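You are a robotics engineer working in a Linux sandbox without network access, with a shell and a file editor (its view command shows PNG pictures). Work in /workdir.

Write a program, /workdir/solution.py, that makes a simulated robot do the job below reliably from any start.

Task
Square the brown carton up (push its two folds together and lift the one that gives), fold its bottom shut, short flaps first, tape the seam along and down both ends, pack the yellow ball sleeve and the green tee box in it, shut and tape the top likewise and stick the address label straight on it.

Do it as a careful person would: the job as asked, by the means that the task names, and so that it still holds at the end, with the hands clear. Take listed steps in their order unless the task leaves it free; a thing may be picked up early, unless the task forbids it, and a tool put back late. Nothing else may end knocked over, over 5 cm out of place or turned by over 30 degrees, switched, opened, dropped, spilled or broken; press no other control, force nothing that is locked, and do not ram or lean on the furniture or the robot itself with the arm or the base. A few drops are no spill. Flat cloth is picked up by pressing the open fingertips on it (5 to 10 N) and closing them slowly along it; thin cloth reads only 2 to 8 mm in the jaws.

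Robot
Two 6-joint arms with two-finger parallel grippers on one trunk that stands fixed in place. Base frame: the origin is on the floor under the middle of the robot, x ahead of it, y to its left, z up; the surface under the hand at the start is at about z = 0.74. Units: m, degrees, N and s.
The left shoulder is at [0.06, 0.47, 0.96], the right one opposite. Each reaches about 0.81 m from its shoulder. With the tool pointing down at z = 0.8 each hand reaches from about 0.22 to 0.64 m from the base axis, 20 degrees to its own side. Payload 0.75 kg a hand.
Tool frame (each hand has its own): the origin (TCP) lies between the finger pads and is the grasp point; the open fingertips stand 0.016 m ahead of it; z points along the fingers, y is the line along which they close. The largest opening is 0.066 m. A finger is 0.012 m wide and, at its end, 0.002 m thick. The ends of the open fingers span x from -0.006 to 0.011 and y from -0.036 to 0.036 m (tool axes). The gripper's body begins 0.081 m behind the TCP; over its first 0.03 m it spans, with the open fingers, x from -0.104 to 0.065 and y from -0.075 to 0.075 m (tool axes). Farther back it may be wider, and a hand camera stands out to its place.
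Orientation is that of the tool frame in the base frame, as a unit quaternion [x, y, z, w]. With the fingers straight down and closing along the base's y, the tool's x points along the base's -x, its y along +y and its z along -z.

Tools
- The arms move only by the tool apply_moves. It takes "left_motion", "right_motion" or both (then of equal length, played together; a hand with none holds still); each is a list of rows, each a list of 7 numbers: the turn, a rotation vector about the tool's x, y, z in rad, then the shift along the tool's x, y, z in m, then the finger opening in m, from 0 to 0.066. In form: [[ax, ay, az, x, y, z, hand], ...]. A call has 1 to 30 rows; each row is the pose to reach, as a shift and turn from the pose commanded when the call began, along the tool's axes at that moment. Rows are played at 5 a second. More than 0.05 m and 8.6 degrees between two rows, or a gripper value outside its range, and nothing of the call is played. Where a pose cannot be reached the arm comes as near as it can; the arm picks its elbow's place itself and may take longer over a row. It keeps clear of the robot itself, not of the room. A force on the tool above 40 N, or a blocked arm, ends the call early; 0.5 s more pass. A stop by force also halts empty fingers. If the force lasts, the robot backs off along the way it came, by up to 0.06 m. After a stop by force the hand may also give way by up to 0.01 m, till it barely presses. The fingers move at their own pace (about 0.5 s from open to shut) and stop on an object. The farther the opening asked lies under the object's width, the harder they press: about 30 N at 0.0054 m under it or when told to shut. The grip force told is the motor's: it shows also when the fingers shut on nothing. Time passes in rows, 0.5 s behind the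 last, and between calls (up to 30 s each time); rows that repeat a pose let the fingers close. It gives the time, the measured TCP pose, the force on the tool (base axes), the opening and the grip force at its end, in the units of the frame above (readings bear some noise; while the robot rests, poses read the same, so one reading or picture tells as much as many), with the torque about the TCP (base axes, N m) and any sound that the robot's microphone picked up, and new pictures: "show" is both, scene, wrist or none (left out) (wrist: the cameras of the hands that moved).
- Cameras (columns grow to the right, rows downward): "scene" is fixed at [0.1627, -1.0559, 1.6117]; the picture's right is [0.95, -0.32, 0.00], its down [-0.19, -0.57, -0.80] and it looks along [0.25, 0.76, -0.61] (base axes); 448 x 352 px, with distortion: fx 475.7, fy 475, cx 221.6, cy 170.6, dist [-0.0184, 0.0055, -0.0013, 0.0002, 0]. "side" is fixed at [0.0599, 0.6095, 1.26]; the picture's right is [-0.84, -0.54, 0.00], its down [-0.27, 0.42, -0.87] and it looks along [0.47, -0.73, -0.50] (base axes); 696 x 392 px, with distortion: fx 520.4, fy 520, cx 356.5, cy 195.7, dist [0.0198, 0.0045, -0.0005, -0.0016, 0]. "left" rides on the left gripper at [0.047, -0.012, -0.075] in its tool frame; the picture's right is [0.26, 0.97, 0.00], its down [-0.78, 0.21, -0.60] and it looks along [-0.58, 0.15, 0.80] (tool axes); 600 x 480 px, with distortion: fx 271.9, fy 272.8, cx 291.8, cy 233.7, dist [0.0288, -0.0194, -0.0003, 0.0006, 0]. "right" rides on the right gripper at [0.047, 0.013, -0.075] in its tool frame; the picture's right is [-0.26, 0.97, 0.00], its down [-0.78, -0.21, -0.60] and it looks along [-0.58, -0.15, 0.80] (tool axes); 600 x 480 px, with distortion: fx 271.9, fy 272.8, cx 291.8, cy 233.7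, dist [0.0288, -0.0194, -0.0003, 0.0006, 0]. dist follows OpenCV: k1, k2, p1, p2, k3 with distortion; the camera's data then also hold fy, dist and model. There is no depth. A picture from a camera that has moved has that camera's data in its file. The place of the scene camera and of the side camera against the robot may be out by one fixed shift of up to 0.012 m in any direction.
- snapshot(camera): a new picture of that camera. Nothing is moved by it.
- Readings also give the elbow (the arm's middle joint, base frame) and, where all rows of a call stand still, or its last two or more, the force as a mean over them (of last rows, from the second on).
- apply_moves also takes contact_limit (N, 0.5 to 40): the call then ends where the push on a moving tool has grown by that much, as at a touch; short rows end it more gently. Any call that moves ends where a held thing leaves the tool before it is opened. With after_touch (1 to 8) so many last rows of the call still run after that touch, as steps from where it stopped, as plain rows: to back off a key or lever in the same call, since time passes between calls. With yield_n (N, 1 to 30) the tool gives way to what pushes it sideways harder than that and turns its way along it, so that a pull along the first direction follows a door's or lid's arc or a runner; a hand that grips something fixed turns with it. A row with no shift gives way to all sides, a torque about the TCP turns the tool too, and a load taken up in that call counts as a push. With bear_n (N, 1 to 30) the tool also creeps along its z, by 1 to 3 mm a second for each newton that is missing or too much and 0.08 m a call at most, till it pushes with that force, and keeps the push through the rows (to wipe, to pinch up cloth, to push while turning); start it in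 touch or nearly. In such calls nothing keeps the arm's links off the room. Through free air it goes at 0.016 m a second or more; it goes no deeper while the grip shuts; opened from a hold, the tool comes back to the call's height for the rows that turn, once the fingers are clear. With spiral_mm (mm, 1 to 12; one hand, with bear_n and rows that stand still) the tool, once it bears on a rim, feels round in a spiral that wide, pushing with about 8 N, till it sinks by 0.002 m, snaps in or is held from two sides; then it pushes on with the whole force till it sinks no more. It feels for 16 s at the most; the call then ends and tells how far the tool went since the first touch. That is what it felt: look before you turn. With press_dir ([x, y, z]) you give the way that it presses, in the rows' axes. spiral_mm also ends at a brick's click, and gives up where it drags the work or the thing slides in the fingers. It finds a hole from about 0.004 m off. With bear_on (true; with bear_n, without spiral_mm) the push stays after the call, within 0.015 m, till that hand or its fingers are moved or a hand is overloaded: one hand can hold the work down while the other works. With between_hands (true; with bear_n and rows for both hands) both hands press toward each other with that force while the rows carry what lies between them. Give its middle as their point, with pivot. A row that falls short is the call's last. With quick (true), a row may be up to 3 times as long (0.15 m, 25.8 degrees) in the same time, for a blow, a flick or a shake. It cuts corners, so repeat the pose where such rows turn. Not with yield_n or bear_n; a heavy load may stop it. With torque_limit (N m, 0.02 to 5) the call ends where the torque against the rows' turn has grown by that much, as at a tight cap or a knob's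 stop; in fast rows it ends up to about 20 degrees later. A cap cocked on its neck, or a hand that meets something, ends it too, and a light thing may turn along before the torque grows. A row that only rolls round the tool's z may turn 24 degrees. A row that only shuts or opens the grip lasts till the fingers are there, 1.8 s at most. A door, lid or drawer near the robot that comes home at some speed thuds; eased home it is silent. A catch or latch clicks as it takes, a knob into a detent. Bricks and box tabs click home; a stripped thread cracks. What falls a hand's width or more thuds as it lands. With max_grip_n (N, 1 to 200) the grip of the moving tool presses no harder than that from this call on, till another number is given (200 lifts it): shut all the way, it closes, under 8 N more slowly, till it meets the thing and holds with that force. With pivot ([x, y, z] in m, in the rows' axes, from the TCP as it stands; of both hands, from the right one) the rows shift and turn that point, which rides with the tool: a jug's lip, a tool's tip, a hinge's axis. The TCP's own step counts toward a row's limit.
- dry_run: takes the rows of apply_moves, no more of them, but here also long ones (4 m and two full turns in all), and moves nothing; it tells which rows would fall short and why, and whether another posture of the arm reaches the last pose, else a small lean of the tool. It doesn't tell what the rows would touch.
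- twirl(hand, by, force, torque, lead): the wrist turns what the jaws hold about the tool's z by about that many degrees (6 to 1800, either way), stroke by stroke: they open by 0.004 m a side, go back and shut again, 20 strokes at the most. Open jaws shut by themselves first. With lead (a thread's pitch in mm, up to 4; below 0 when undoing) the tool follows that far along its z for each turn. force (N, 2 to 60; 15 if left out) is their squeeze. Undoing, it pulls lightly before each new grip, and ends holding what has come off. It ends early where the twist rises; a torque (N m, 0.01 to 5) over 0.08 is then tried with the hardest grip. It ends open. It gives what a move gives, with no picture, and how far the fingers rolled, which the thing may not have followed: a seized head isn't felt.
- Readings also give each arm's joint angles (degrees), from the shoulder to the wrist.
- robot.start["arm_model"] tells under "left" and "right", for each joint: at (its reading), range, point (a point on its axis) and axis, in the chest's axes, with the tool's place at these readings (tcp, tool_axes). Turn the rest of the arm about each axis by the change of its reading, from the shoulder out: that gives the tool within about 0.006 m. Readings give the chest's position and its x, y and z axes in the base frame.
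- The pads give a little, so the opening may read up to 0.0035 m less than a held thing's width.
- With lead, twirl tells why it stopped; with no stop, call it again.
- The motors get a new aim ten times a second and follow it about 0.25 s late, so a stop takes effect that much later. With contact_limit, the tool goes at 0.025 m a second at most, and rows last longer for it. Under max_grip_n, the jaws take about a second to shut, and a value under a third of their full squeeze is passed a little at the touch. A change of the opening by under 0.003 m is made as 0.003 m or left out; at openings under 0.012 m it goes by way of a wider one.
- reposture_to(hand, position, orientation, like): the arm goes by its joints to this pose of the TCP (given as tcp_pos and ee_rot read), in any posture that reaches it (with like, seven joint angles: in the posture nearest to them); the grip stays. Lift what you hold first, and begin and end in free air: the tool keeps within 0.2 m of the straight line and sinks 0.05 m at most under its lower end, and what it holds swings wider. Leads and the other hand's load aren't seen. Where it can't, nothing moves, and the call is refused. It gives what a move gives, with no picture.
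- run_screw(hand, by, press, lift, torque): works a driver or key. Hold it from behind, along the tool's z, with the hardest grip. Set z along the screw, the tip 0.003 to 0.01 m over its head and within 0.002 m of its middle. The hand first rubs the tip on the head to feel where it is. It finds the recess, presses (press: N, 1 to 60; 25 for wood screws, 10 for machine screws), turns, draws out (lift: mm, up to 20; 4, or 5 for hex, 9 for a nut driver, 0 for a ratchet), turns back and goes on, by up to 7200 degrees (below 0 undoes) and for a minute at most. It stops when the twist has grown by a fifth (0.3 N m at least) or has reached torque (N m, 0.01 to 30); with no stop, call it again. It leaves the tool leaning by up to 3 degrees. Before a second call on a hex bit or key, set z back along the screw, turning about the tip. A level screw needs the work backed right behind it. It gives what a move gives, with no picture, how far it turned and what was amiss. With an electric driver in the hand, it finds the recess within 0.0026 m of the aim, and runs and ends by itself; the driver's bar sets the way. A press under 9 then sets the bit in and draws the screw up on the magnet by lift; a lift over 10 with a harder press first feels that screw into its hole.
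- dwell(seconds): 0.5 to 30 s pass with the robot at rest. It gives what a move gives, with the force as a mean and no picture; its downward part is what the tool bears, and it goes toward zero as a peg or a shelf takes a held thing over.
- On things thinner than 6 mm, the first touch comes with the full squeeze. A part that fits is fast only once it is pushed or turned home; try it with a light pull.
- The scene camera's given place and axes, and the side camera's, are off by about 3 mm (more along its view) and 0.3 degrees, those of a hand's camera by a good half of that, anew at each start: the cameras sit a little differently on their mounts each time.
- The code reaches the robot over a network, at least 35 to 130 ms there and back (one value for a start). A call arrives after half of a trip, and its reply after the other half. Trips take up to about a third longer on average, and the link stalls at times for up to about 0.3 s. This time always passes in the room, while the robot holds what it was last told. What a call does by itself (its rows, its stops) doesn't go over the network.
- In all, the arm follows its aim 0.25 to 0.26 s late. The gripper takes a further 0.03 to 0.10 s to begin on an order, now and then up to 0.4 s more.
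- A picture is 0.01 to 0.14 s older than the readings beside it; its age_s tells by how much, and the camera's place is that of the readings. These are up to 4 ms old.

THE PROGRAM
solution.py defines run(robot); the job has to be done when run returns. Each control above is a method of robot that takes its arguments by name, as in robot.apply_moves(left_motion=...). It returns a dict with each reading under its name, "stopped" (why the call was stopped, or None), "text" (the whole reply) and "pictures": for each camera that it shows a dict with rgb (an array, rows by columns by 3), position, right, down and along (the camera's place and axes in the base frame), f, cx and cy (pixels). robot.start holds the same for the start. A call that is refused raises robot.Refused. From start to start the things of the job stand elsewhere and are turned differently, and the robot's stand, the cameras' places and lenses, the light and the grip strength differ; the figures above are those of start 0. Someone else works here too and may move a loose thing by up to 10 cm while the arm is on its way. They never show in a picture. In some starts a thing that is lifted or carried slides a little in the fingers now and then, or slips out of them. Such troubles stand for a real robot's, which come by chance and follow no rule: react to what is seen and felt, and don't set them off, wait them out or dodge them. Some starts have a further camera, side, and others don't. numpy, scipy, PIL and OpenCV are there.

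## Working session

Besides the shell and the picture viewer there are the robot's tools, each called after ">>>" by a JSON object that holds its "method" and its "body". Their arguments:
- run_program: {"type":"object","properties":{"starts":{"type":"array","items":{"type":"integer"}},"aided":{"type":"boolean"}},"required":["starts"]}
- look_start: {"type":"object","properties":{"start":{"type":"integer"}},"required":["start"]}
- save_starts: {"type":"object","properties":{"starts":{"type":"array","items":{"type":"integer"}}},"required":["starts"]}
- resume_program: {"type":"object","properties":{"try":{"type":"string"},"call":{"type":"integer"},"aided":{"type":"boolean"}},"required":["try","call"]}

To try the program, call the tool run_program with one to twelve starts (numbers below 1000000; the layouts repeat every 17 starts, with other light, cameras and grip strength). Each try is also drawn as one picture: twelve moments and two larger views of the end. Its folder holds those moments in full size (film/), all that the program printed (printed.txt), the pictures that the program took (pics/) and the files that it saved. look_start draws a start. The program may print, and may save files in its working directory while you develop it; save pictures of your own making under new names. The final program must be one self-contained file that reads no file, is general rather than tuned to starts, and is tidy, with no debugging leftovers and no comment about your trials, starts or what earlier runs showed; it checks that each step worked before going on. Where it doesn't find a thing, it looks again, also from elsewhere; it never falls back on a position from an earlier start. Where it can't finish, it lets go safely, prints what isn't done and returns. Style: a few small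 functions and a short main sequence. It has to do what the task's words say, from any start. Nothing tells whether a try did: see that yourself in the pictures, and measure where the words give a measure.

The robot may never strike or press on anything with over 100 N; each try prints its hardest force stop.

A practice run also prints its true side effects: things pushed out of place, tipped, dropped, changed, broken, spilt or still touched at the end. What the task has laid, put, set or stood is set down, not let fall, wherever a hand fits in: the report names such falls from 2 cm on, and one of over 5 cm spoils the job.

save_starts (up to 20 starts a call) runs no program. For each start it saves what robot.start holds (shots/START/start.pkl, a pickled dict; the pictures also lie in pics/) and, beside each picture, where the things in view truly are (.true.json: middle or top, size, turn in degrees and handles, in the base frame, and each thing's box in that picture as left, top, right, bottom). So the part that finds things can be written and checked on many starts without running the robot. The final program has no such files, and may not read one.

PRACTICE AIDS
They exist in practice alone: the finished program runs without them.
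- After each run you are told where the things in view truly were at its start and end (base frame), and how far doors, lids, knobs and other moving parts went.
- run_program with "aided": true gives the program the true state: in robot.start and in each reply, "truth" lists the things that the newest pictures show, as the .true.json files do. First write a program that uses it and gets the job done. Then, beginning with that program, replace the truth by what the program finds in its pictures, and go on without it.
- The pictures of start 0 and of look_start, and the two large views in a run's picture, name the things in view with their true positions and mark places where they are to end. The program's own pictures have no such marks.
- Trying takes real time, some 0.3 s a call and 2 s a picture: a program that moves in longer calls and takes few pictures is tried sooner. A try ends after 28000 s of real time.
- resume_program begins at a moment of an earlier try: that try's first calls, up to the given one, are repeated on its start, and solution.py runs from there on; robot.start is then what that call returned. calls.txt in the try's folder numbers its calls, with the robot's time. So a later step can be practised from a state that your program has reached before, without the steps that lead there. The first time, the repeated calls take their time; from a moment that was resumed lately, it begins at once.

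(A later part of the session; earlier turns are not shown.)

```bash
cd /workdir/new; sed -n '1,/^def stand_up/p' e_steps.py
```

```text
# ---------------------------------------------------------------- setting down, and trying again

def from_above(*path):
    return [moved(path[0], 0.06 * Z), *path]


def put_down(arm, place):
    """Set down what the hand holds, and let go."""
    hand = place @ pose(inv(arm.in_hand)[:3, 3], arm.taken.T)
    hanging = TABLE - corners(carried(hand @ arm.in_hand, arm.held.parts()))[:, 2].min()
    arm.begin(lambda: [moved(hand, max(0.11, hanging + 0.04) * Z), hand], margin=0.004)
    arm.move(moved(hand, 0.012 * Z), step=0.012)
    arm.leave(place)
    arm.move(moved(hand, 0.002 * Z), step=0.003)
    arm.jaws(min(arm.width + 0.025, OPEN))
    arm.shift(0.07 * Z, step=0.015)


def withdraw(arm):
    """Put back what the hand holds, and get it clear of whatever it touches."""
    arm.push = np.zeros(3)
    for _ in range(3):
        with suppress(Failed):
            return put_down(arm, arm.origin) if arm.held else arm.let_go(np.clip(arm.width + 0.015 * (not arm.grip), 0.035, OPEN))


def seek(rig, thing, arms):
    """Look for a thing with these hands, if need be from other sides and all over the table."""
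    last = thing.T
    spots = sorted(grid((0.35, 0.55), np.arange(-0.65, 0.4, 0.25), last[2, 3]), key=lambda spot: distance(pose(spot), last))
    looks = [(last, 80, (0.12, 0.12, 0.8)), (last, 40, (0.3, 0.3, np.pi)), (last, 110, (0.3, 0.3, np.pi))]
    for thing.T, around, reach in looks + [(pose(spot, last[:3, :3]), 40, (0.21, 0.21, np.pi)) for spot in spots]:
        with suppress(Failed):
            for arm in arms:
                arm.watch(thing, around)
            return rig.locate(thing, reach=reach, guises=thing.guises())
    thing.T = last
    raise Failed(f"the {thing.name} is lost")


def strayed(rig, *things):
    """How far the first thing is from where it was thought to be, as far as the cameras show it from where they are."""
    try:
        return rig.locate(*things)
    except Failed:
        return 0.0


def attempt(step, rig, thing, *more, arms=None):
    """Do a step on a thing; where that fails, get the hands clear, look again and begin the step anew."""
    for _ in range(6):
        try:
            return step(rig, thing, *more)
        except Failed as why:
            print(f"Beginning a step anew, as {why}.")
        for arm in arms or rig.arms:
            withdraw(arm)
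            if arm.held:
                raise Failed(f"the {arm.held.name} cannot be put down")
        seek(rig, thing, arms or rig.arms)
        for arm in arms or rig.arms:
            arm.watch(rig.carton)
    return step(rig, thing, *more)


def dragging(carton, goal, x, z, lean, toward):
    """The path of a hand whose fingertips press on the carton's top, over the spot x, z, and draw it to a pose."""
    T = tool(np.r_[at(carton.T, [x, 0, z])[:2], corners(carton.boxes())[:, 2].max()], tilt(heading(toward), lean), x=-heading(toward))
    return from_above(T, goal @ inv(carton.T) @ T)


def drag(rig, carton, goal, spots):
    """Draw the carton toward a pose, with each of the hands on the best of its spots.

    The fingertips of a single hand draw best open and side by side; those of two hands are shut, so that it can turn.
    Chance has a say in the choice, so that fingertips that slip are set on another way the next time."""
    def dislike(x, z, lean, toward):
        return lean / 60 + RANDOM.uniform(0, 0.2) + 3 * (len(spots) == 1) * abs(heading(toward + 90) @ (goal - carton.T)[:3, 3])

    path, ends = partial(dragging, carton, goal), []
    for arm, option in [(arm, arm.begin(path, spots[arm], carton, OPEN * (len(spots) == 1), dislike=dislike)) for arm in spots]:
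        _, start, end = path(*option)
        ends.append(moved(end, arm.press(-7 * Z, start)))
        arm.push = arm.push + 3 * (end - start)[:3, 3] / max(distance(start, end), 0.02)
    rig.together(ends, arms=spots, step=0.01)
    carton.T = goal
    for arm in spots:
        arm.lift_off()
    rig.locate(carton, reach=(0.05, 0.05, 0.4))


def brushing(rig, start, end):
    """A cost for how close the carton comes to other things on its way between two poses."""
    way = [box for s in np.linspace(0.2, 1, 5) for box in rig.carton.placed(blend(start, end, s)).boxes()]
    return lacking(gap(way, rig.furniture[1:] + rig.boxes(rig.carton)), 0.025)


def next_stop(rig, start, goal):
    """Where to draw the carton next on its way to a pose, round what is in the way."""
    direct = blend(start, goal, 0.1 / max(distance(start, goal), 0.1))
    stops = [pose(start[:3, 3] + rot(Z, a) @ (direct - start)[:3, 3], direct[:3, :3]) for a in range(-60, 61, 15)]
    return min(stops, key=lambda stop: distance(stop, goal) / 0.05 + max(brushing(rig, start, stop), brushing(rig, goal, goal)))


def slide(rig, carton, goal, hand):
    """Bring the carton to a pose. One hand only draws it along; it takes both to turn it, as it lies flat."""
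    goal, directions = carton.placed(goal).T, range(-180, 180, 45)
    ends = {arm: list(product([-0.14 * SIGN[arm.side]], (-0.03, 0.03, 0.08), (0, 15, 30), directions)) for arm in rig.arms}
    for _ in range(8):
        stop = next_stop(rig, carton.T, goal)
        if carton.skew < 10 and angle(carton.T, goal) > 6 and all(
                arm.choose(partial(dragging, carton, stop), ends[arm], carton)[0] < 1 for arm in ends):
            drag(rig, carton, stop, ends)
        elif distance(carton.T, goal) > 0.015:
            hand.other.watch(carton)
            stop = next_stop(rig, carton.T, pose(goal[:3, 3], carton.T[:3, :3]))
            drag(rig, carton, stop, {hand: list(product([0], [0], (0, 12), directions))})
        else:
            return
    raise Failed("the carton does not slide into place")


# ---------------------------------------------------------------- squaring the carton

def fold(skew):
    """Where the fold that gives is, in the frame of the wall that lies on the table."""
    return LENGTH / 2 * X + WIDTH * heading(skew)


def on_lying(carton, tip, lean, x, sway=0.0):
    """A tool pose given in the frame of the wall that lies on the table: x toward the fold that gives, y up."""
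    return carton.T @ carton.wall(2) @ pose(tip, rot(Y, sway)) @ tool(np.zeros(3), rot(Z, lean) @ -Y, x=x)


def at_low_fold(carton, off, along, sway, k):
    return on_lying(carton, np.array([-LENGTH / 2 - 0.001 - off, -CARD, along]), 45, k * Z, sway)


LOW_FOLD = list(product((0, -0.015, 0.015), (0, -20, 20), (-1, 1)))


def at_high_fold(carton, skew, off=0.0):
    return on_lying(carton, fold(skew) + [0.005 + off, 0.001, 0], -38, X)


def on_upper_wall(carton, skew, side):
    along, lean = {"left": (0.16, 35), "right": (0.04, -17)}[side]
    return on_lying(carton, fold(skew) + [-along, 0.005, 0], lean, SIGN[side] * X)


LONGEST_LEVER = 0.46


def lever(carton, side):
    """The lever that a push along the flat carton has on a shoulder; a long one makes the arm give way too far."""
    return abs(np.cross(carton.T[:3, 3] - SHOULDER[side], carton.T[:3, 0])[2])


def push_folds(rig, carton):
    """Push the two folds together and lift the one that gives, till the walls stand upright."""
    left, right = rig.arms
    first = carton.skew if carton.skew > 5 else 0

    def tips(skew, off=0.0, up=0.0):
        return moved(at_low_fold(carton, off, *spot), low + up * Z), moved(at_high_fold(carton, skew, off), high + up * Z)

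    def push(force, skew):
        right.push = force * foot @ unit(-LENGTH / 2 * X - fold(skew) - 0.05 * Y * (skew > 20))
        left.push, right.push = -right.push * [1, 1, 0] - 3 * Z, right.push - 3 * Z * (skew == 0)
        rig.together(tips(skew), tips(skew), step=0.005 if skew < 40 else 0.01)

    spot = left.begin(lambda *spot: from_above(at_low_fold(carton, 0.012, *spot)), LOW_FOLD, carton, 0.0, margin=0.005,
                      dislike=lambda along, sway, _: 20 * abs(along) + abs(sway) / 50)
    right.begin(lambda: from_above(at_high_fold(carton, first, 0.012), at_high_fold(carton, 90)), work=carton, width=OPEN)
    foot, low = (carton.T @ carton.wall(2))[:3, :3], left.press(-4 * Z, at_low_fold(carton, 0.012, *spot))
    high = RANDOM.uniform(-0.004, 0) * Z if first else right.press(-4 * Z, at_high_fold(carton, 0, 0.012))
    left.push = right.push = np.zeros(3)
    rig.together(tips(first, 0.012, 0.002), step=0.01)  # leaning fingertips would jam if they slid on the table
    rig.together(tips(first, 0, 0.002), step=0.005)
    push(0, first)
    hardest = 22 * min(1, LONGEST_LEVER / max(lever(carton, side) for side in SIDES))
    for skew in [first, first, first + 3] + [skew for skew in (10, 20, 40, 60, 75, 88) if skew > first + 6]:
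        push(np.interp(skew, (20, 40, 75, 88), (hardest, 12, 10, 6)), skew)
    carton.become(carton.skewed(91))
    carton.spread = RACKING
    left.push, right.push = np.zeros(3), -2 * foot[:, 0] - 6 * Z
    rig.together(*[(left.aim, moved(right.aim, -0.003 * Z))] * 3)
    left.shift(0.015 * Z - 0.02 * foot[:, 0], step=0.005)


def overbend(rig, carton):
    """While the left hand keeps the walls up, the right one takes over and bends them on, for they spring back."""
    left, right = rig.arms

    def top(side, skew=None):
        return on_upper_wall(carton, skew or carton.skew, side)

    left.begin(lambda: from_above(top("left")), work=carton, width=OPEN)
    if carton.skew < 75:
        raise Failed("the fold did not give")
    left.press(-10 * Z, top("left"))
    right.push = np.zeros(3)
    right.move(moved(right.aim, 0.015 * Z), moved(top("right"), 0.015 * Z), step=0.008)
    offset = right.press(-10 * Z, top("right"))
    left.lift_off()
    left.watch(carton, 100)
    for skew in (100, 110, 120, 130, 134):
        right.push = carton.T[:3, 0] - np.interp(skew, (100, 120), (10, 3)) * Z
        right.move(moved(top("right", skew), offset), step=0.01)
    right.push = np.zeros(3)
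    right.move(*[moved(top("right", skew), offset) for skew in range(130, 75, -5)], step=0.01)
    carton.become(carton.skewed(80))
    right.lift_off()


def over_edge(x, lean, k):
    """The tool's pose in a flap's frame, with the jaws over the flap's end."""
    return tool(np.array([x, -CARD / 2, FLAP - 0.028]), rot(Y, lean) @ -Z, y=k * Y)


def carrying(carton, place, pitch, lean, k):
    """The path of the hand that takes the lying carton by its topmost flap and sets it down at a place."""
    goal, hold = carton.placed(place).T, carton.crease(3) @ over_edge(0, lean, k)
    taken, halfway = swung(hold, rot(X, pitch)), blend(carton.T, goal, 0.4)
    halfway[2, 3] = TABLE + 0.19
    down = moved(goal, 0.001 * Z) @ (hold if goal[2, 2] > 0.9 else taken)
    return [backed(carton.T @ taken, 0.06), carton.T @ taken, halfway @ hold, moved(goal, 0.045 * Z) @ hold, down, backed(down, 0.06)]


CARRYING = list(product((22, 35), (-10, -20, -35, -50, -65), (1, -1)))


def carry(rig, carton, place):
    arm, path = rig.right, partial(carrying, carton, place)
    rig.left.watch(carton.placed(rig.bench), 100)
    _, taken, *rest, _ = path(*arm.begin(path, CARRYING, carton, 0.04, margin=0.02,
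                                         dislike=lambda pitch, lean, k: pitch / 30 + abs(lean + 20) / 100))
    arm.grasp(taken, 22, 0.001, 0.014)
    arm.take(carton)
    arm.move(*rest, step=0.012)
    arm.leave(place)
    arm.let_go()


def square(rig, carton):
    place = carton.placed(rig.squaring_place, skew=2.0).skewed(carton.skew).T
    carton.spread = SLIDING if carton.skew < 10 else RACKING
    if carton.skew < 10:
        slide(rig, carton, place, rig.right)
    elif distance(carton.T, place) > 0.05 or angle(carton.T, place) > 15:
        carry(rig, carton, place)
    push_folds(rig, carton)
    overbend(rig, carton)
    rig.locate(carton)
    if carton.skew < 65:
        raise Failed("the carton fell flat again")


def stand_up(rig, carton):
```

```bash
cd /workdir/new; cat x2.py; cat c_motion.py
```

```text
def trial(rig, carton, rise, lrise, force):
    left, right = rig.arms
    spot = (0, 0, 1)
    def tips(skew, off=0.0, up=0.0):
        return moved(at_low_fold(carton, off, *spot), low + max(up, lrise) * Z), moved(at_high_fold(carton, skew, off), high + (rise or up) * Z)
    def push(force, skew):
        right.push = force * foot @ unit(-LENGTH / 2 * X - fold(skew))
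        left.push, right.push = -right.push * [1, 1, 0] - 3 * Z * (not lrise), right.push - 3 * Z * (skew == 0) * (not rise)
        rig.together(*[tips(skew)] * (5 if skew == 0 and force else 2), step=0.005)
    rig.together([moved(at_low_fold(carton, 0.012, *spot), 0.02 * Z), moved(at_high_fold(carton, 0, 0.012), 0.02 * Z)])
    foot, low = (carton.T @ carton.wall(2))[:3, :3], left.press(-4 * Z, at_low_fold(carton, 0.012, *spot))
    high = right.press(-4 * Z, at_high_fold(carton, 0, 0.012))
    z0 = [a.tcp[2, 3] for a in rig.arms]
    left.push = right.push = np.zeros(3)
    rig.together((tips(0, 0.012, 0.002)[0], moved(tips(0, 0.012)[1], 0.002 * Z)), tips(0, 0.012, 0.002), step=0.01)
    rig.together(tips(0, 0, 0.002), step=0.005)
    push(0, 0); z1 = [a.tcp[2, 3] for a in rig.arms]
    push(force, 0); z2 = [a.tcp[2, 3] for a in rig.arms]
    push(force, 3); push(force, 6)
    rig.note(rig.robot.dwell(seconds=0.5)); rig.robot.snapshot(camera="scene")
    print("  TRIAL", rise, lrise, force, (1000 * np.subtract(z1, z0)).round(1), (1000 * np.subtract(z2, z0)).round(1), flaps(), [np.round(rig.last[a.side + '_wrist_force'][1]) for a in rig.arms])
    push(force / 2, 3); push(0, 1)
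    left.push = right.push = np.zeros(3)
    rig.together(tips(0, 0.012, 0.004)); rig.together(tips(0, 0.012, 0.05))
    rig.locate(carton)


def job(rig):
    rig.left.grip, rig.right.grip = 0.0, OPEN
    for rise, lrise, force in [(0.005, 0, 22), (0.004, 0, 22), (0.003, 0, 22), (0.0001, 0, 22), (0.001, 0, 22), (0.002, 0, 14), (0.001, 0, 14), (0.003, 0, 14), (0.0001, 0, 14), (0.002, 0, 22), (0, 0, 22)]:
        trial(rig, rig.carton, rise, lrise, force)


# ---------------------------------------------------------------- the robot

FURNITURE = [block([0, -2, 0], [2, 2, TABLE]), block([-0.3, -0.6, 0], [0.19, 0.6, 0.83])]


class Arm:
    """One arm. The robot reckons by the `nominal` chain; true poses come from `chain`, which is the `calibrated` one,
    shifted by what the hand's camera last saw."""

    def __init__(self, rig, side):
        self.rig, self.side, self.camera = rig, side, None
        self.chain = self.calibrated = self.nominal = Chain(side)
        self.held = self.in_hand = self.taken = self.origin = None
        self.grip = OPEN
        self.halt()

    def halt(self):
        """Take the place where the arm is as the one that it was sent to."""
        self.goal, self.way = self.q, np.zeros(6)
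        self.push = self.pushed = np.zeros(3)
        self.sent = self.command(self.goal, self.way, self.push)

    @property
    def q(self):
        return np.radians(np.delete(self.rig.last[f"{self.side}_joint angles"], 2))

    @property
    def other(self):
        return self.rig.arms[self.side == "left"]

    @property
    def width(self):
        return self.rig.last[f"{self.side}_width"]

    @property
    def load(self):
        return self.held.mass if self.held else 0

    @property
    def tcp(self):
        return self.chain.forward(self.q)

    @property
    def aim(self):
        return self.chain.forward(self.goal)

    def take(self, thing):
        """From now on the thing goes with the hand."""
        self.held, self.origin, thing.floor = thing, thing.T, None
        self.in_hand = inv(self.tcp) @ thing.T
        self.taken = self.in_hand[:3, :3]

    def leave(self, T, floor=TABLE):
        """The thing that was held now rests about at T."""
        self.held.T, self.held.floor = T, floor
        self.held.grounded()
        self.held = None

    def body(self, q):
        elbow, wrist, T = self.chain.places(q)
        return carried(T, PALM) + [limb(elbow, wrist)]

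    def front(self, q):
        load = carried(self.in_hand, self.held.parts()) if self.held else []
        return carried(self.chain.forward(q), fingers(self.width) + load)

    def facing(self, q):
        """From 1, if a heavy load is face up at these joint angles, to -1 if it is face down."""
        return (self.chain.forward(q) @ self.in_hand)[2, 2] if self.load else 1

    def obstacles(self, but=None):
        other = self.other
        return self.rig.furniture + self.rig.boxes(but, self.held) + other.body(other.goal) + other.front(other.goal)

    def command(self, q, way, push):
        """The pose to ask for, so that the arm gets to these joint angles in spite of sag and friction."""
        return self.nominal.forward(q - self.chain.lag(q, way, self.load, push))

    def plan(self, poses):
        """For each pose the joint angles, the way in which each joint last moved, and the command."""
        qs, way, plan = self.chain.follow(self.goal, poses), self.way, []
        if qs is None:
            raise Failed(f"the {self.side} hand cannot follow its path")
        for before, q, push in zip([self.goal] + qs, qs, np.linspace(self.pushed, self.push, len(qs) + 1)[1:]):
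            way = np.clip(way + (q - before) / 0.003, -1, 1)
            plan.append((q, way, self.command(q, way, push)))
        return plan

    def move(self, *goals, grip=None, step=0.025, **options):
        return self.rig.play({self: steps(self.aim, goals, step, 6)}, grip, **options)

    def shift(self, by, **options):
        return self.move(moved(self.aim, by), **options)

    def jaws(self, width, force=200):
        self.move(self.aim, self.aim, grip=width, max_grip_n=force)

    def grasp(self, T, force, least, most):
        """Go to T and shut the jaws there, on something of a thickness within these bounds."""
        self.move(T, step=0.012)
        self.jaws(0, force)
        if not least <= self.width <= most:
            raise Failed(f"the {self.side} hand missed its hold")

    def let_go(self, width=0.035):
        self.push = np.zeros(3)
        self.jaws(width)
        ways = [moved(backed(self.aim, back), up * Z) for back, up in ((0.06, 0), (0.06, 0.02), (0.04, 0.04), (0, 0.06))]
        self.move(next((T for T in ways if self.chain.follow(self.goal, [blend(self.aim, T, 0.5), T])), self.aim), step=0.015)

    def lift_off(self):
        self.push = np.zeros(3)
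        self.move(moved(self.aim, 0.015 * Z), backed(moved(self.aim, 0.015 * Z), 0.04), step=0.008)

    def press(self, force, T):
        """Press with this force on what lies about at T; gives how far off it turned out to be."""
        self.push, offset = force, np.zeros(3)
        for _ in range(6):
            self.move(moved(T, offset), moved(T, offset), step=0.005)
            sunk = (self.tcp - self.aim)[:3, 3] @ unit(force)
            offset = offset + sunk * unit(force)
            if abs(sunk) < 0.0015:
                return offset
        raise Failed(f"the {self.side} hand found nothing to press on")

    def repose(self, q):
        """Go to these joint angles by the joints."""
        way = np.sign(q - self.goal)
        T = self.command(q, way, self.push)
        try:
            reply = self.rig.robot.reposture_to(hand=self.side, position=T[:3, 3].tolist(), like=np.insert(np.degrees(q), 2, 0).tolist(),
                                                orientation=Rotation.from_matrix(T[:3, :3]).as_quat().tolist())
        except self.rig.robot.Refused:
            if np.abs(q - self.goal).max() < 0.1:
                raise Failed(f"the {self.side} arm finds no way") from None
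            self.repose((self.goal + q) / 2)
            return self.repose(q)
        self.sent, self.goal, self.way, self.pushed = T, q, way, self.push
        if self.rig.note(reply):
            raise Failed(f"the {self.side} arm was stopped on its way")

    def flips(self, q):
        """Whether the wrist has to bend the other way at these joint angles."""
        return q[4] * self.goal[4] < 0

    def passage(self, q):
        """A test for stretches of the way to q: whether they pass all that is about, without overturning the load."""
        boxes, facing = self.obstacles(), min(0, self.facing(self.goal), self.facing(q)) - 0.15
        ends = [(end, gap(self.body(end) + self.front(end), boxes) - 0.002) for end in (self.goal, q)]

        def clear(a, b):
            share = 0.0
            while True:
                here = a + (b - a) * min(share, 1)
                room = gap(self.body(here) + self.front(here), boxes)
                if room < min(0.03, *[least + 0.07 * travelled(here, end) for end, least in ends]) or self.facing(here) < facing:
                    return False
                if share >= 1:
                    return True
                share += max(0.025, room) / (travelled(a, b) + 1e-9)

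        return clear

    def route(self, q):
        """Joint angles to pass on the way to q, round whatever is in the way."""
        def shortened(path):
            k = next(k for k in range(len(path) - 1, 0, -1) if k == 1 or clear(path[0], path[k]))
            return path[:1] + (shortened(path[k:]) if k < len(path) - 1 else path[k:])

        clear, trees, routes = self.passage(q), ([[self.goal]], [[q]]), []
        for turn in range(3000):
            grown, other = trees[turn % 2], trees[1 - turn % 2]
            path = grown[RANDOM.integers(len(grown))]
            if turn:
                step = RANDOM.uniform(0.1, 0.9) * RANDOM.normal([0, -0.3, -0.1, 0, 0, 0], [0.5, 0.3, 0.3, 0.7, 0.7, 0.7])
                via = np.clip(path[-1] + step, LOWEST + [0, 0.9, 0.85, 0.1, 0.1, 0.1], HIGHEST - [0, 0.1, 0.5, 0.1, 0.1, 0.1])
                if not clear(via, path[-1]):
                    continue
                path = path + [via]
                grown.append(path)
            rest = min(other, key=lambda branch: travelled(branch[-1], path[-1]))
            if clear(path[-1], rest[-1]):
                routes.append(shortened(rest + path[::-1] if turn % 2 else path + rest[::-1]))
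                if not turn or len(routes) == 6:
                    break
        if not routes:
            raise Failed(f"the {self.side} arm finds no free way")
        return min(routes, key=lambda route: sum(map(travelled, route, route[1:])))[1:]

    def travel(self, q):
        self.chain = self.calibrated
        for via in self.route(q):
            if self.load and not self.flips(via):  # a heavy load goes gently, row by row
                self.move(*map(self.chain.forward, np.linspace(self.goal, via, int(travelled(self.goal, via) / 0.06) + 2)[1:]))
            else:
                for between in np.linspace(self.goal, via, int(np.abs(via - self.goal).max() / 1.3) + 2)[1:]:
                    self.repose(between)

    def choose(self, path, options=((),), work=None, boxes=None, dislike=None, margin=0.012):
        """The option whose path(*option) is easiest and clearest: its cost, itself and its first joint angles.

        The hand keeps clear of the boxes; the fingers and what they hold keep clear of all things but the `work`."""
        boxes, others, best = boxes or self.obstacles(), self.rig.boxes(work, self.held), (np.inf, None, None)
        ways = [(cost + 0.05 * travelled(self.goal, qs[0]) + (dislike(*option) if dislike else 0), option, qs)
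                for option in options for cost, qs in self.chain.postures(path(*option))]
        for cost, option, qs in sorted(ways, key=lambda way: way[0]):
            if cost >= best[0]:
                break
            room = min(gap([box for q in qs for box in self.body(q)], boxes),
                       gap([box for q in qs for box in self.front(q)], others))
            cost += 2 * lacking(room, margin)
            if self.load and cost < best[0] and (self.flips(qs[0]) or not self.passage(qs[0])(self.goal, qs[0])):
                cost += 0.6
            if cost < best[0] and room > -0.012:
                best = cost, option, qs[0]
        return best

    def begin(self, path, options=((),), work=None, width=None, look=True, **rules):
        """Go to the start of the best path and give its option; choose anew if the work is seen to be elsewhere."""
        options = list(options)
        if width is not None and width != self.grip:
            self.jaws(width)
        for _ in range(4):
            _, option, q = self.choose(path, options, work, **rules)
            if option is None:
                raise Failed(f"the {self.side} hand has no room for its work")
            self.travel(q)
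            if not (work and look):
                return option
            if self.rig.locate(work) < 0.015:
                self.move(path(*option)[0])
                return option
        raise Failed(f"the {work.name} does not stay in place")

    def watch(self, thing, around=80):
        """Go out of the way, to where the hand's camera looks at a thing from about this far round on its own side."""
        def path(azimuth, lean, away):
            toward = heading(SIGN[self.side] * azimuth)
            R = axes(tilt(toward, lean), x=-toward)
            return [pose(thing.T[:3, 3] - R @ at(self.camera.mount, away * unit([0, -0.25, 1])), R)]

        self.begin(path, product(range(-20, 121, 20), (0, 15, 30, 45), (0.42, 0.52, 0.65, 0.8)), margin=0.05,
                   dislike=lambda azimuth, lean, away: abs(azimuth - around) / 100 + abs(lean - 15) / 200 + 3 * away)


class Rig:
    """Both arms, the cameras, and what is known of the room."""

    def __init__(self, robot):
        self.robot, self.last = robot, robot.start
        self.furniture, self.things = FURNITURE, []
        self.arms = self.left, self.right = Arm(self, "left"), Arm(self, "right")
        self.cameras = []
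        for name, picture in robot.start["pictures"].items():
            arm, T = dict(zip(SIDES, self.arms)).get(name), pose(picture["position"], axes(picture["along"], x=picture["right"]))
            self.cameras.append(Camera(name, picture, inv(arm.tcp) @ T if arm else T, arm))
            if arm:
                arm.camera = self.cameras[-1]

    def boxes(self, *but):
        return [box for thing in self.things if thing not in but for box in thing.boxes()]

    def note(self, reply):
        """Take in the robot's reply; gives why it stopped, if it did. A stop takes the push off both arms."""
        self.last, stopped = reply, reply.get("stopped") or ""
        for arm in self.arms:
            if stopped:
                arm.halt()
            if arm.held:
                arm.held.T = arm.tcp @ arm.in_hand
                if f"({arm.side} hand): the held thing left" in stopped:
                    arm.leave(pose(arm.held.T[:3, 3], arm.origin[:3, :3]))
        return stopped

    def heard(self, sound):
        return any(line.startswith("heard") and sound in line for line in self.last["text"].splitlines())

    def rows(self, paths, grip):
        """Plans for paths of equal length, with their steps split to the size that a row may have."""
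        rows = {arm: [] for arm in paths}
        widths = {arm: np.broadcast_to(arm.grip if grip is None else grip, len(path)) for arm, path in paths.items()}
        for k, step in enumerate(zip(*[arm.plan(path) for arm, path in paths.items()])):
            before = [rows[arm][-1][2] if k else arm.sent for arm in paths]
            n = max(len(steps(A, [B], 0.048, 8.3)) for A, (_, _, B) in zip(before, step))
            for arm, A, (q, way, B) in zip(paths, before, step):
                rows[arm] += [(q, way, blend(A, B, (i + 1) / n), widths[arm][k]) for i in range(n)]
        return rows

    def play(self, paths, grip=None, **options):
        """Play the arms' paths together; tells whether a touch that was asked for ended them."""
        rows = self.rows(paths, grip)
        for first in range(0, max(map(len, rows.values())), 30):
            batch = {arm: rows[arm][first:first + 30] for arm in paths}
            motions = {f"{arm.side}_motion": [[*rotvec(inv(arm.sent) @ T), *(inv(arm.sent) @ T)[:3, 3], float(width)]
                                              for _, _, T, width in batch[arm]] for arm in paths}
            reply = self.robot.apply_moves(**motions, **options)
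            for arm in paths:
                (arm.goal, arm.way, arm.sent, arm.grip), arm.pushed = batch[arm][-1], arm.push
            stopped, short = self.note(reply), [arm for arm in paths if f"{arm.side} hand out of reach" in reply["text"]]
            for arm in short:
                arm.halt()
                arm.repose(arm.goal)
            if stopped and "contact_limit" in options and "held thing left" not in stopped:
                return True
            if short or stopped:
                raise Failed(f"a move ended early ({stopped or 'out of reach'})")
        return False

    def together(self, *stages, arms=None, step=0.025, turn=6.0):
        """Move the hands together through stages, each with a pose for either hand."""
        paths = {arm: [arm.aim] for arm in arms or self.arms}
        for stage in stages:
            n = max(len(steps(path[-1], [T], step, turn)) for path, T in zip(paths.values(), stage))
            for path, T in zip(paths.values(), stage):
                path += [blend(path[-1], T, (k + 1) / n) for k in range(n)]
        self.play({arm: path[1:] for arm, path in paths.items()})

    def view(self, camera):
        parts = []
        for arm in self.arms:
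            parts += carried(arm.tcp, fingers(arm.width))
            if arm is not camera.arm:
                parts += arm.body(arm.q) + [limb(SHOULDER[arm.side], arm.chain.places(arm.q)[0])]
        return View(camera, camera.arm.tcp @ camera.mount if camera.arm else camera.mount).without(parts)

    def shoot(self, view):
        return view.develop(self.robot.snapshot(camera=view.camera.name)["pictures"][view.camera.name])

    def views(self, points):
        """New pictures from the cameras that have some of the points in view."""
        self.note(self.robot.dwell(seconds=0.5))
        return [self.shoot(view) for view in map(self.view, self.cameras) if view.sees(points).mean() > 0.15]

    def locate(self, *things, reach=(0.12, 0.12, 0.5), guises=()):
        """Bring the poses of things, and those of the hands, up to date; gives how far off the first thing was."""
        views, before = self.views(scatter(things[0].looks(), 60)), corners(things[0].boxes())
        holding = [arm for arm in self.arms if arm.held in things]
        for arm in holding:
            arm.held.T = swivelled(views, arm.held, arm.tcp, self.boxes(arm.held))
        for view, shifted in zip(views, sight(views, things, self.boxes(*things), reach, guises=guises)):
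            if view.camera.arm:
                view.camera.arm.chain = view.camera.arm.chain.shifted((shifted.T - view.T)[:3, 3])
        for arm in holding:
            arm.in_hand = inv(arm.tcp) @ arm.held.T
        return np.linalg.norm(corners(things[0].boxes()) - before, axis=1).max()

    def redder(self, points, beside):
        """The share of the points that the cameras show redder than the points beside them."""
        votes = np.zeros(len(points))
        for view in self.views(points):
            free = (first_hit(self.boxes(), view.T[:3, 3], points - view.T[:3, 3]) > 1) & view.sees(points) & view.sees(beside)
            votes += free * np.clip(np.subtract(*sample(view.tint[..., 0], view.project([points, beside]))) - 0.06, -0.06, 0.06)
        return np.mean(votes > 0)
```

```bash
cd /workdir/new; cat h.py mk.py ../lg.sh ../sm.sh; cat f_main.py
```

```text
# ================================================================ development harness
import base64, builtins, io, pickle, sys, time, traceback, zlib
np.set_printoptions(suppress=True, linewidth=220)
H = type("H", (), dict(calls=0, point=0, skip=None, truth={}, rig=None, locs=[], shares=[], snaps=[], t0=time.process_time()))
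LOG = open("log.txt", "w")
NAMES = {"carton": "brown carton", "ball sleeve": "yellow ball sleeve", "tee box": "green tee box", "tape gun": "red tape gun",
         "label feeder": "address label", "label": "address label"}


def print(*a):
    builtins.print(*a, file=LOG, flush=True)


def mm(v):
    return "[" + " ".join("%.0f" % (1000 * x) for x in np.ravel(v)) + "]"


def opt(o):
    return "(" + " ".join("%g" % round(x, 3) if np.ndim(x) == 0 else mm(x[:3, 3]) for x in o) + ")"


def where(skip=()):
    f, out = sys._getframe(2), []
    while f and len(out) < 2:
        n = f.f_code.co_name
        if n not in skip and n[0] not in "<_" and n not in ("attempt", "run", "begin", "watch", "locate", "seek", "choose"): out.append(n)
        f = f.f_back
    return "/".join(out[::-1])


class Proxy:
    def __init__(self, robot):
        self.robot, self.start, self.Refused = robot, robot.start, robot.Refused

    def __getattr__(self, name):
        def _call(**k):
            try: reply = getattr(self.robot, name)(**k)
            except self.Refused as e:
                print("  #%d REFUSED" % H.calls, name, str(e)[:200]); raise
            H.calls += 1
            if name == "snapshot": H.snaps.append(H.calls)
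            for t in reply.get("truth") or []: H.truth[t["name"]] = dict(t, call=H.calls)
            if name != "snapshot":
                for line in reply["text"].splitlines():
                    if line.startswith("heard") and "rip" not in line or "out of reach" in line: print("  #%d" % H.calls, where(), line[:150])
                if reply.get("stopped"): print("  #%d STOP" % H.calls, where(("play", "move", "both", "shift", "jaws", "repose")), reply["stopped"][:110])
            return reply
        return _call


def live(rig):
    out = {"rig": rig, "left": rig.left, "right": rig.right}
    out.update({"cam_" + c.name: c for c in rig.cameras})
    out.update({n: getattr(rig, n) for n in ("carton", "sleeve", "tees", "feeder", "gun") if hasattr(rig, n)})
    return out


def dump(rig, extra=None):
    objs = live(rig); ids = {id(o): k for k, o in objs.items()}
    ids.update({id(v): "G" + k for k, v in globals().items() if isinstance(v, Colour) or isinstance(v, type) and v.__module__ == Rig.__module__})
    f = io.BytesIO(); p = pickle.Pickler(f); p.persistent_id = lambda o: ids.get(id(o))
    state = {k: {a: ({x: y for x, y in b.items() if x not in ("pictures", "truth")} if a == "last" else b) for a, b in vars(o).items() if a != "robot"} for k, o in objs.items()}
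    p.dump((state, extra))
    return zlib.compress(pickle.dumps(({k: type(o).__name__ for k, o in objs.items()}, f.getvalue())))


def restore(blob, objs=None):
    kinds, data = pickle.loads(zlib.decompress(blob))
    objs = objs or {k: object.__new__(globals()[c]) for k, c in kinds.items()}
    u = pickle.Unpickler(io.BytesIO(data)); u.persistent_load = lambda k: globals()[k[1:]] if k[0] == "G" else objs[k]
    state, extra = u.load()
    for k, v in state.items(): vars(objs[k]).update(v)
    if "gun" in objs: objs["gun"].__class__, objs["gun"].vague = Gun, Gun().vague
    if not hasattr(objs["rig"], "gun_place") and "gun" in objs: objs["rig"].gun_place = objs["gun"].T
    return objs, extra


def checkpoint(name):
    """True if the step is to be skipped."""
    H.point += 1
    if H.skip is not None:
        if H.point < H.skip: return True
        H.skip = None; restore(RESUME, H.objs); H.rig.note(H.rig.robot.dwell(seconds=0.5)); patch(H.rig)
    elif not MOCK:
        H.rig.note(H.rig.robot.dwell(seconds=0.5))
    if not MOCK: open("state%02d.bin" % H.point, "wb").write(dump(H.rig, (H.point, H.calls, H.job, H.job_point)))
    print("== %d %s #%d t=%.0f cpu=%.0f" % (H.point, name, H.calls, H.rig.last["time"], time.process_time() - H.t0))
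    if H.point == STOP: raise KeyboardInterrupt


def flaps():
    g = lambda n: H.truth.get("brown carton " + n)
    a = lambda n: "%3.0f" % g(n)["now"] if g(n) and g(n)["call"] > H.calls - 5 else "  -"
    fl = {w: [a(f"{s} {w} flap").strip() for s in ("left", "right", "front", "back")] for w in ("bottom", "top")}
    return "w" + a("left wall").strip() + "".join(" %s %s" % (w[0], " ".join(v)) for w, v in fl.items() if set(v) - {"0", "-0", "1", "-1", "-", "2"})


def against(thing):
    t = H.truth.get(NAMES[thing.name])
    if not t or t["call"] < H.calls - 5: return ""
    if thing.name == "carton":
        off = min([at(thing.T @ thing.wall(s), [0, -CARD / 2, 0]) - t["centre"] for s in (2, 3)], key=np.linalg.norm)
        return "err %s %.0f %s" % (mm(off), (bearing(thing.T[:3, 0]) - t["yaw"] + 90) % 180 - 90, flaps())
    if thing.name == "tape gun" and not thing.floor:
        d = inv(thing.T)[:3, :3] @ unit(np.array(t["centre"]) - t["handles"][0])
        return "err %s dir %.0f %.0f grip %s %s" % (mm(thing.T[:3, 3] - t["centre"]), bearing(d) - 10.4, np.degrees(d[2]), mm(inv(H.rig.right.in_hand)[:3, 3]), inv(H.rig.right.in_hand)[:3, 2].round(2))
    return "err %s %.0f tilt %s" % (mm(thing.T[:3, 3] - t["centre"]), (bearing(thing.T[:3, 0]) - t["yaw"] - 90 * ("label" in thing.name) + 90) % 180 - 90, t["tilt"])


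def traced():
    _attempt, _locate, _refine, _choose, _begin, _press, _shows, _grasp = attempt, Rig.locate, refine, Arm.choose, Arm.begin, Arm.press, Rig.redder, Arm.grasp

    def _a(step, rig, thing, *more, **k):
        if not checkpoint(step.__name__ + " " + thing.name): return step(rig, thing, *more) if MOCK else _attempt(step, rig, thing, *more, **k)

    def _r(views, things, others, slack):
        out = _refine(views, things, others, slack); H.shares.append(round(float(out[2]), 2)); H.used = "".join(v.camera.name[:2] + " " for v in views)
        return out

    def _l(rig, *things, **k):
        H.shares, H.snaps, H.used, before, blob = [], [], "", [a.chain.base[:3, 3] for a in rig.arms], dump(rig, (things, k))
        try:
            d = _locate(rig, *things, **k)
        except Failed:
            print("  #%d LOST %s %s" % (H.calls, where(), things[0].name), H.shares, H.used, against(things[0])); raise
        finally:
            H.locs.append((H.calls, list(H.snaps), blob, dict(H.truth), {a: b for a, b in rig.last.items() if a not in ("pictures", "truth")})); pickle.dump(H.locs, open("locs.pkl", "wb"))
        c = things[0]
        print("  #%d see %s %s" % (H.calls, where(), c.name), *H.shares, H.used + "d=%.0f" % (d * 1000), *[mm(a.chain.base[:3, 3] - b) for a, b in zip(rig.arms, before)],
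              "%s %.0f" % (mm(c.T[:2, 3]), bearing(c.T[:3, 0])), "sk %.0f %s" % (c.skew, str(c.upper.round().astype(int)) * bool(np.abs(c.upper).max() > 3 and c.upper.min() < 90)) if c.name == "carton" else "", *[against(t) for t in things])
        return d

    def _c(arm, *a, **k):
        H.chosen = _choose(arm, *a, **k)
        if H.chosen[0] > 1.7 and sys._getframe(1).f_code.co_name == "begin" and sys._getframe(3).f_code.co_name != "watch": why(arm, *a, **k)
        return H.chosen

    def _b(arm, *a, **k):
        if H.skip is not None: return
        try: return _begin(arm, *a, **k)
        finally:
            c = H.chosen
            if sys._getframe(1).f_code.co_name != "watch" and (VERBOSE or c[0] > 1.1 + 0.7 * ("fill/pack" in where())): print("  %s %s cost %.2f" % (arm.side[0], where(), c[0]), c[1] if c[1] is None else opt(c[1]), c[2] is not None and np.degrees(c[2]).round().astype(int))

    def _p(arm, force, T):
        off = _press(arm, force, T)
        if not MOCK: print("  #%d press %s %s" % (H.calls, arm.side[0], where()), mm(off), np.round(H.rig.last[arm.side + "_wrist_force"]))
        return off

    def _s(rig, colour, points):
        v = _shows(rig, colour, points); print("  #%d shows %s %.2f" % (H.calls, where(), v)); return v

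    def _g(arm, *a):
        try: _grasp(arm, *a)
        finally:
            if not MOCK: print("  #%d grasp %s %s w=%.1f f=%.0f" % (H.calls, arm.side[0], where(("take_flap",)), arm.width * 1000, H.rig.last[arm.side + "_grip_force"]))

    _play = Rig.play
    Rig.play = lambda rig, *a, **k: None if H.skip is not None else _play(rig, *a, **k)
    globals().update(attempt=_a, refine=_r)
    Arm.choose, Arm.begin, Arm.press, Arm.grasp = _c, _b, _p, _g
    if not MOCK: Rig.locate, Rig.redder = _l, _s


def patch(rig):
    pass


RESUME, STOP, MOCK, VERBOSE, AT = None, None, False, True, None


def run(robot):
    traced(); first = 0
    if AT:
        H.objs, H.calls, H.job, H.job_point = restore(AT[1])[0], AT[0], 0, 0
        rig = H.rig = H.objs["rig"]; rig.robot = Proxy(robot); rig.note(rig.robot.dwell(seconds=0.5))
        try: job(rig)
        except Exception: print("FAILED #%d" % H.calls, "".join(traceback.format_exc().splitlines(True)[-1 if sys.exc_info()[0] is Failed else -7:]))
        return
    if RESUME:
        H.objs, (H.skip, H.calls, first, H.point) = restore(RESUME)
        rig = H.rig = H.objs["rig"]; rig.robot = Proxy(robot)
    else:
        rig = H.rig = Rig(Proxy(robot))
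    try:
        for a in rig.arms: a.taken = getattr(a, "taken", None)
        if not RESUME:
            find_things(rig)
            for t in H.truth.values(): t["call"] = H.calls
            print("edges %.3f %.3f" % (rig.near_edge, rig.left_end), "clutter", [mm(corners([b])[[0, -1]]) for b in rig.furniture[2:]], H.shares)
            for t in rig.things: print("  ", t.name, mm(t.T[:3, 3]), "%.0f" % bearing(t.T[:3, 0]), against(t)[:22])
        for H.job in range(first, len(JOB)):
            H.job_point, (what, step) = H.point, JOB[H.job]
            if not isinstance(step, partial): checkpoint(what); step(rig, rig.carton)
            else: attempt(*step.args, rig, rig.carton)
            if H.job == 0: print("places", mm(rig.bench[:2, 3]), mm(rig.packing_place[:2, 3]), mm(rig.squaring_place[:2, 3]), "%.0f" % bearing(rig.squaring_place[:3, 0]), *["%s %.0f" % (mm(t.T[:2, 3]), bearing(t.T[:3, 0])) for t in (rig.sleeve, rig.tees)])
        print("DONE #%d t=%.0f cpu=%.0f" % (H.calls, rig.last["time"], time.process_time() - H.t0))
    except KeyboardInterrupt:
        pass
    except Exception:
        print("FAILED #%d" % H.calls, "".join(traceback.format_exc().splitlines(True)[-1 if sys.exc_info()[0] is Failed else -7:]))
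    if not MOCK:
        for c in rig.cameras: rig.robot.snapshot(camera=c.name)
        print("end", flaps())


def why(arm, path, options=((),), work=None, boxes=None, **k):
    """What is in the way of each option."""
    rig = arm.rig; other = rig.arms[arm.side == "left"]
    named = [(t.name, t.boxes()) for t in rig.things if t is not arm.held] + [("furniture%d" % i, [b]) for i, b in enumerate(rig.furniture)] + [("other", other.body(other.goal) + other.front(other.goal))]
    ways = sorted([(c, i, o, qs) for i, o in enumerate(options) for c, qs in arm.chain.postures(path(*o))], key=lambda w: w[:2])
    print("   why: %d of %d options have postures" % (len({w[1] for w in ways}), len(list(options))))
    for c, i, o, qs in ways[:2]:
        body, front = [b for q in qs for b in arm.body(q)], [b for q in qs for b in arm.front(q)]
        print("   why: %.2f" % c, opt(o), *["%s %s %.0f" % (part, n, 1000 * g) for part, bs in (("body", body), ("front", front)) for n, b in named if (g := gap(bs, b)) < 0.012])
"""mk.py [run_dir point] [stop=N] [extra.py ...]: builds solution.py with the harness, resuming at a checkpoint."""
import sys, subprocess, base64, re, glob
a = sys.argv[1:]; extra = [x for x in a if x.endswith('.py')]; stop = [x for x in a if x.startswith('stop=')]; a = [x for x in a if x not in extra + stop]
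tail = ''
if a and a[1].startswith('@'):
    import pickle
    d = glob.glob(f'/workdir/runs/{a[0]}*')[0]
    blob = next(l[2] for l in pickle.load(open(d + '/locs.pkl', 'rb')) if l[0] == int(a[1][1:]))
    tail += 'AT = %s, base64.b64decode(%r)\n' % (a[1][1:], base64.b64encode(blob).decode())
elif a:
    d = glob.glob(f'/workdir/runs/{a[0]}*')[0]
    tail += 'RESUME = base64.b64decode(%r)\n' % base64.b64encode(open(f'{d}/state{int(a[1]):02d}.bin', 'rb').read()).decode()
    print(d.replace('/workdir/', ''), [l for l in open(d + '/log.txt') if l.startswith(f'== {a[1]} ')])
if stop: tail += f'STOP = {stop[0][5:]}\n'
open('/tmp/tail.py', 'w').write(tail)
subprocess.run(['/workdir/new/build.sh', 'h.py', *extra, '/tmp/tail.py'])
#!/bin/bash
# lg.sh RUN [from-pattern]: compact log
for d in /workdir/runs/$1*; do echo "--- $(basename $d)"; sed -n "/${2:-.}/,\$p" $d/log.txt | sed -E 's/ (sc|ri|le|si)( (sc|ri|le|si))* d=/ d=/; s/ \[-?[0-2] -?[0-2] -?[0-2]\] \[-?[0-2] -?[0-2] -?[0-2]\]//; s/ +/ /g; s/-0\b/0/g; s/ carton / /' | cut -c1-${W:-190}; done
#!/bin/bash
# sm.sh RUN: only the notable lines
for d in /workdir/runs/$1*; do echo "--- $(basename $d)"; python3 - $d <<'PY'
import sys, re
point = ''
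for l in open(sys.argv[1] + '/log.txt'):
    l = re.sub(r' +', ' ', l.rstrip()); l = re.sub(r' (sc|ri|le|si)( (sc|ri|le|si))* d=', ' d=', l); l = re.sub(r'-0\b(?!\.)', '0', l)
    if l.startswith('=='): point = l; continue
    show = not re.match(r' (#\d+|[lr] |why|carton|ball|tee|label|tape)|edges|places', l) or re.search('STOP|LOST|out of reach', l) and 'fill/pack' not in l or 'heard' in l and 'snap' not in l
    if m := re.search(r' cost (\S+)', l): show = float(m[1]) > (2 if 'fill/pack' in l else 1.6)
    if m := re.search(r' shows \S+ (\S+)', l): show = float(m[1]) < 0.95
    if m := re.search(r' press .*?\[(\S+) (\S+) (\S+)\]', l): show = abs(float(m[3])) > 8
    if ' see ' in l:
        shares = [float(x) for x in re.findall(r' ([01]\.\d+)', l.split(' d=')[0])]; d = float(re.search(r' d=(\d+)', l)[1])
        e = re.search(r'err \[(\S+) (\S+) (\S+)\] (-?\d+)?', l)
        show = max(shares) < 0.7 or d > 35 and 'drag' not in l or e and (max(abs(float(x)) for x in e.groups()[:3]) > 10 or abs(float(e[4] or 0)) > 3) or 'label_carton' in l
    if show:
        if point: print(point); point = ''
        print(l[:170])
PY
done


# ---------------------------------------------------------------- the job

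JOB = [("clear the bench", clear_bench),
       ("square the carton", partial(attempt, square)),
       ("stand it up", partial(attempt, stand_up)),
       ("shut its bottom", shut),
       ("tape its bottom", tape),
       ("turn it over", partial(attempt, flip)),
       ("pack it", fill),
       ("shut its top", shut),
       ("tape its top", tape),
       ("stick the label on", label_carton)]


def find_things(rig):
    for _ in range(2):
        with suppress(Failed):
            return look_round(rig)
    look_round(rig)


def run(robot):
    rig, done = Rig(robot), 0
    try:
        find_things(rig)
        for _, step in JOB:
            step(rig, rig.carton)
            done += 1
    except (Failed, robot.Refused) as why:
        print(f"Stopped, as {why}. Not done: {', '.join(what for what, _ in JOB[done:])}.")
        for arm in rig.arms:
            withdraw(arm)
```

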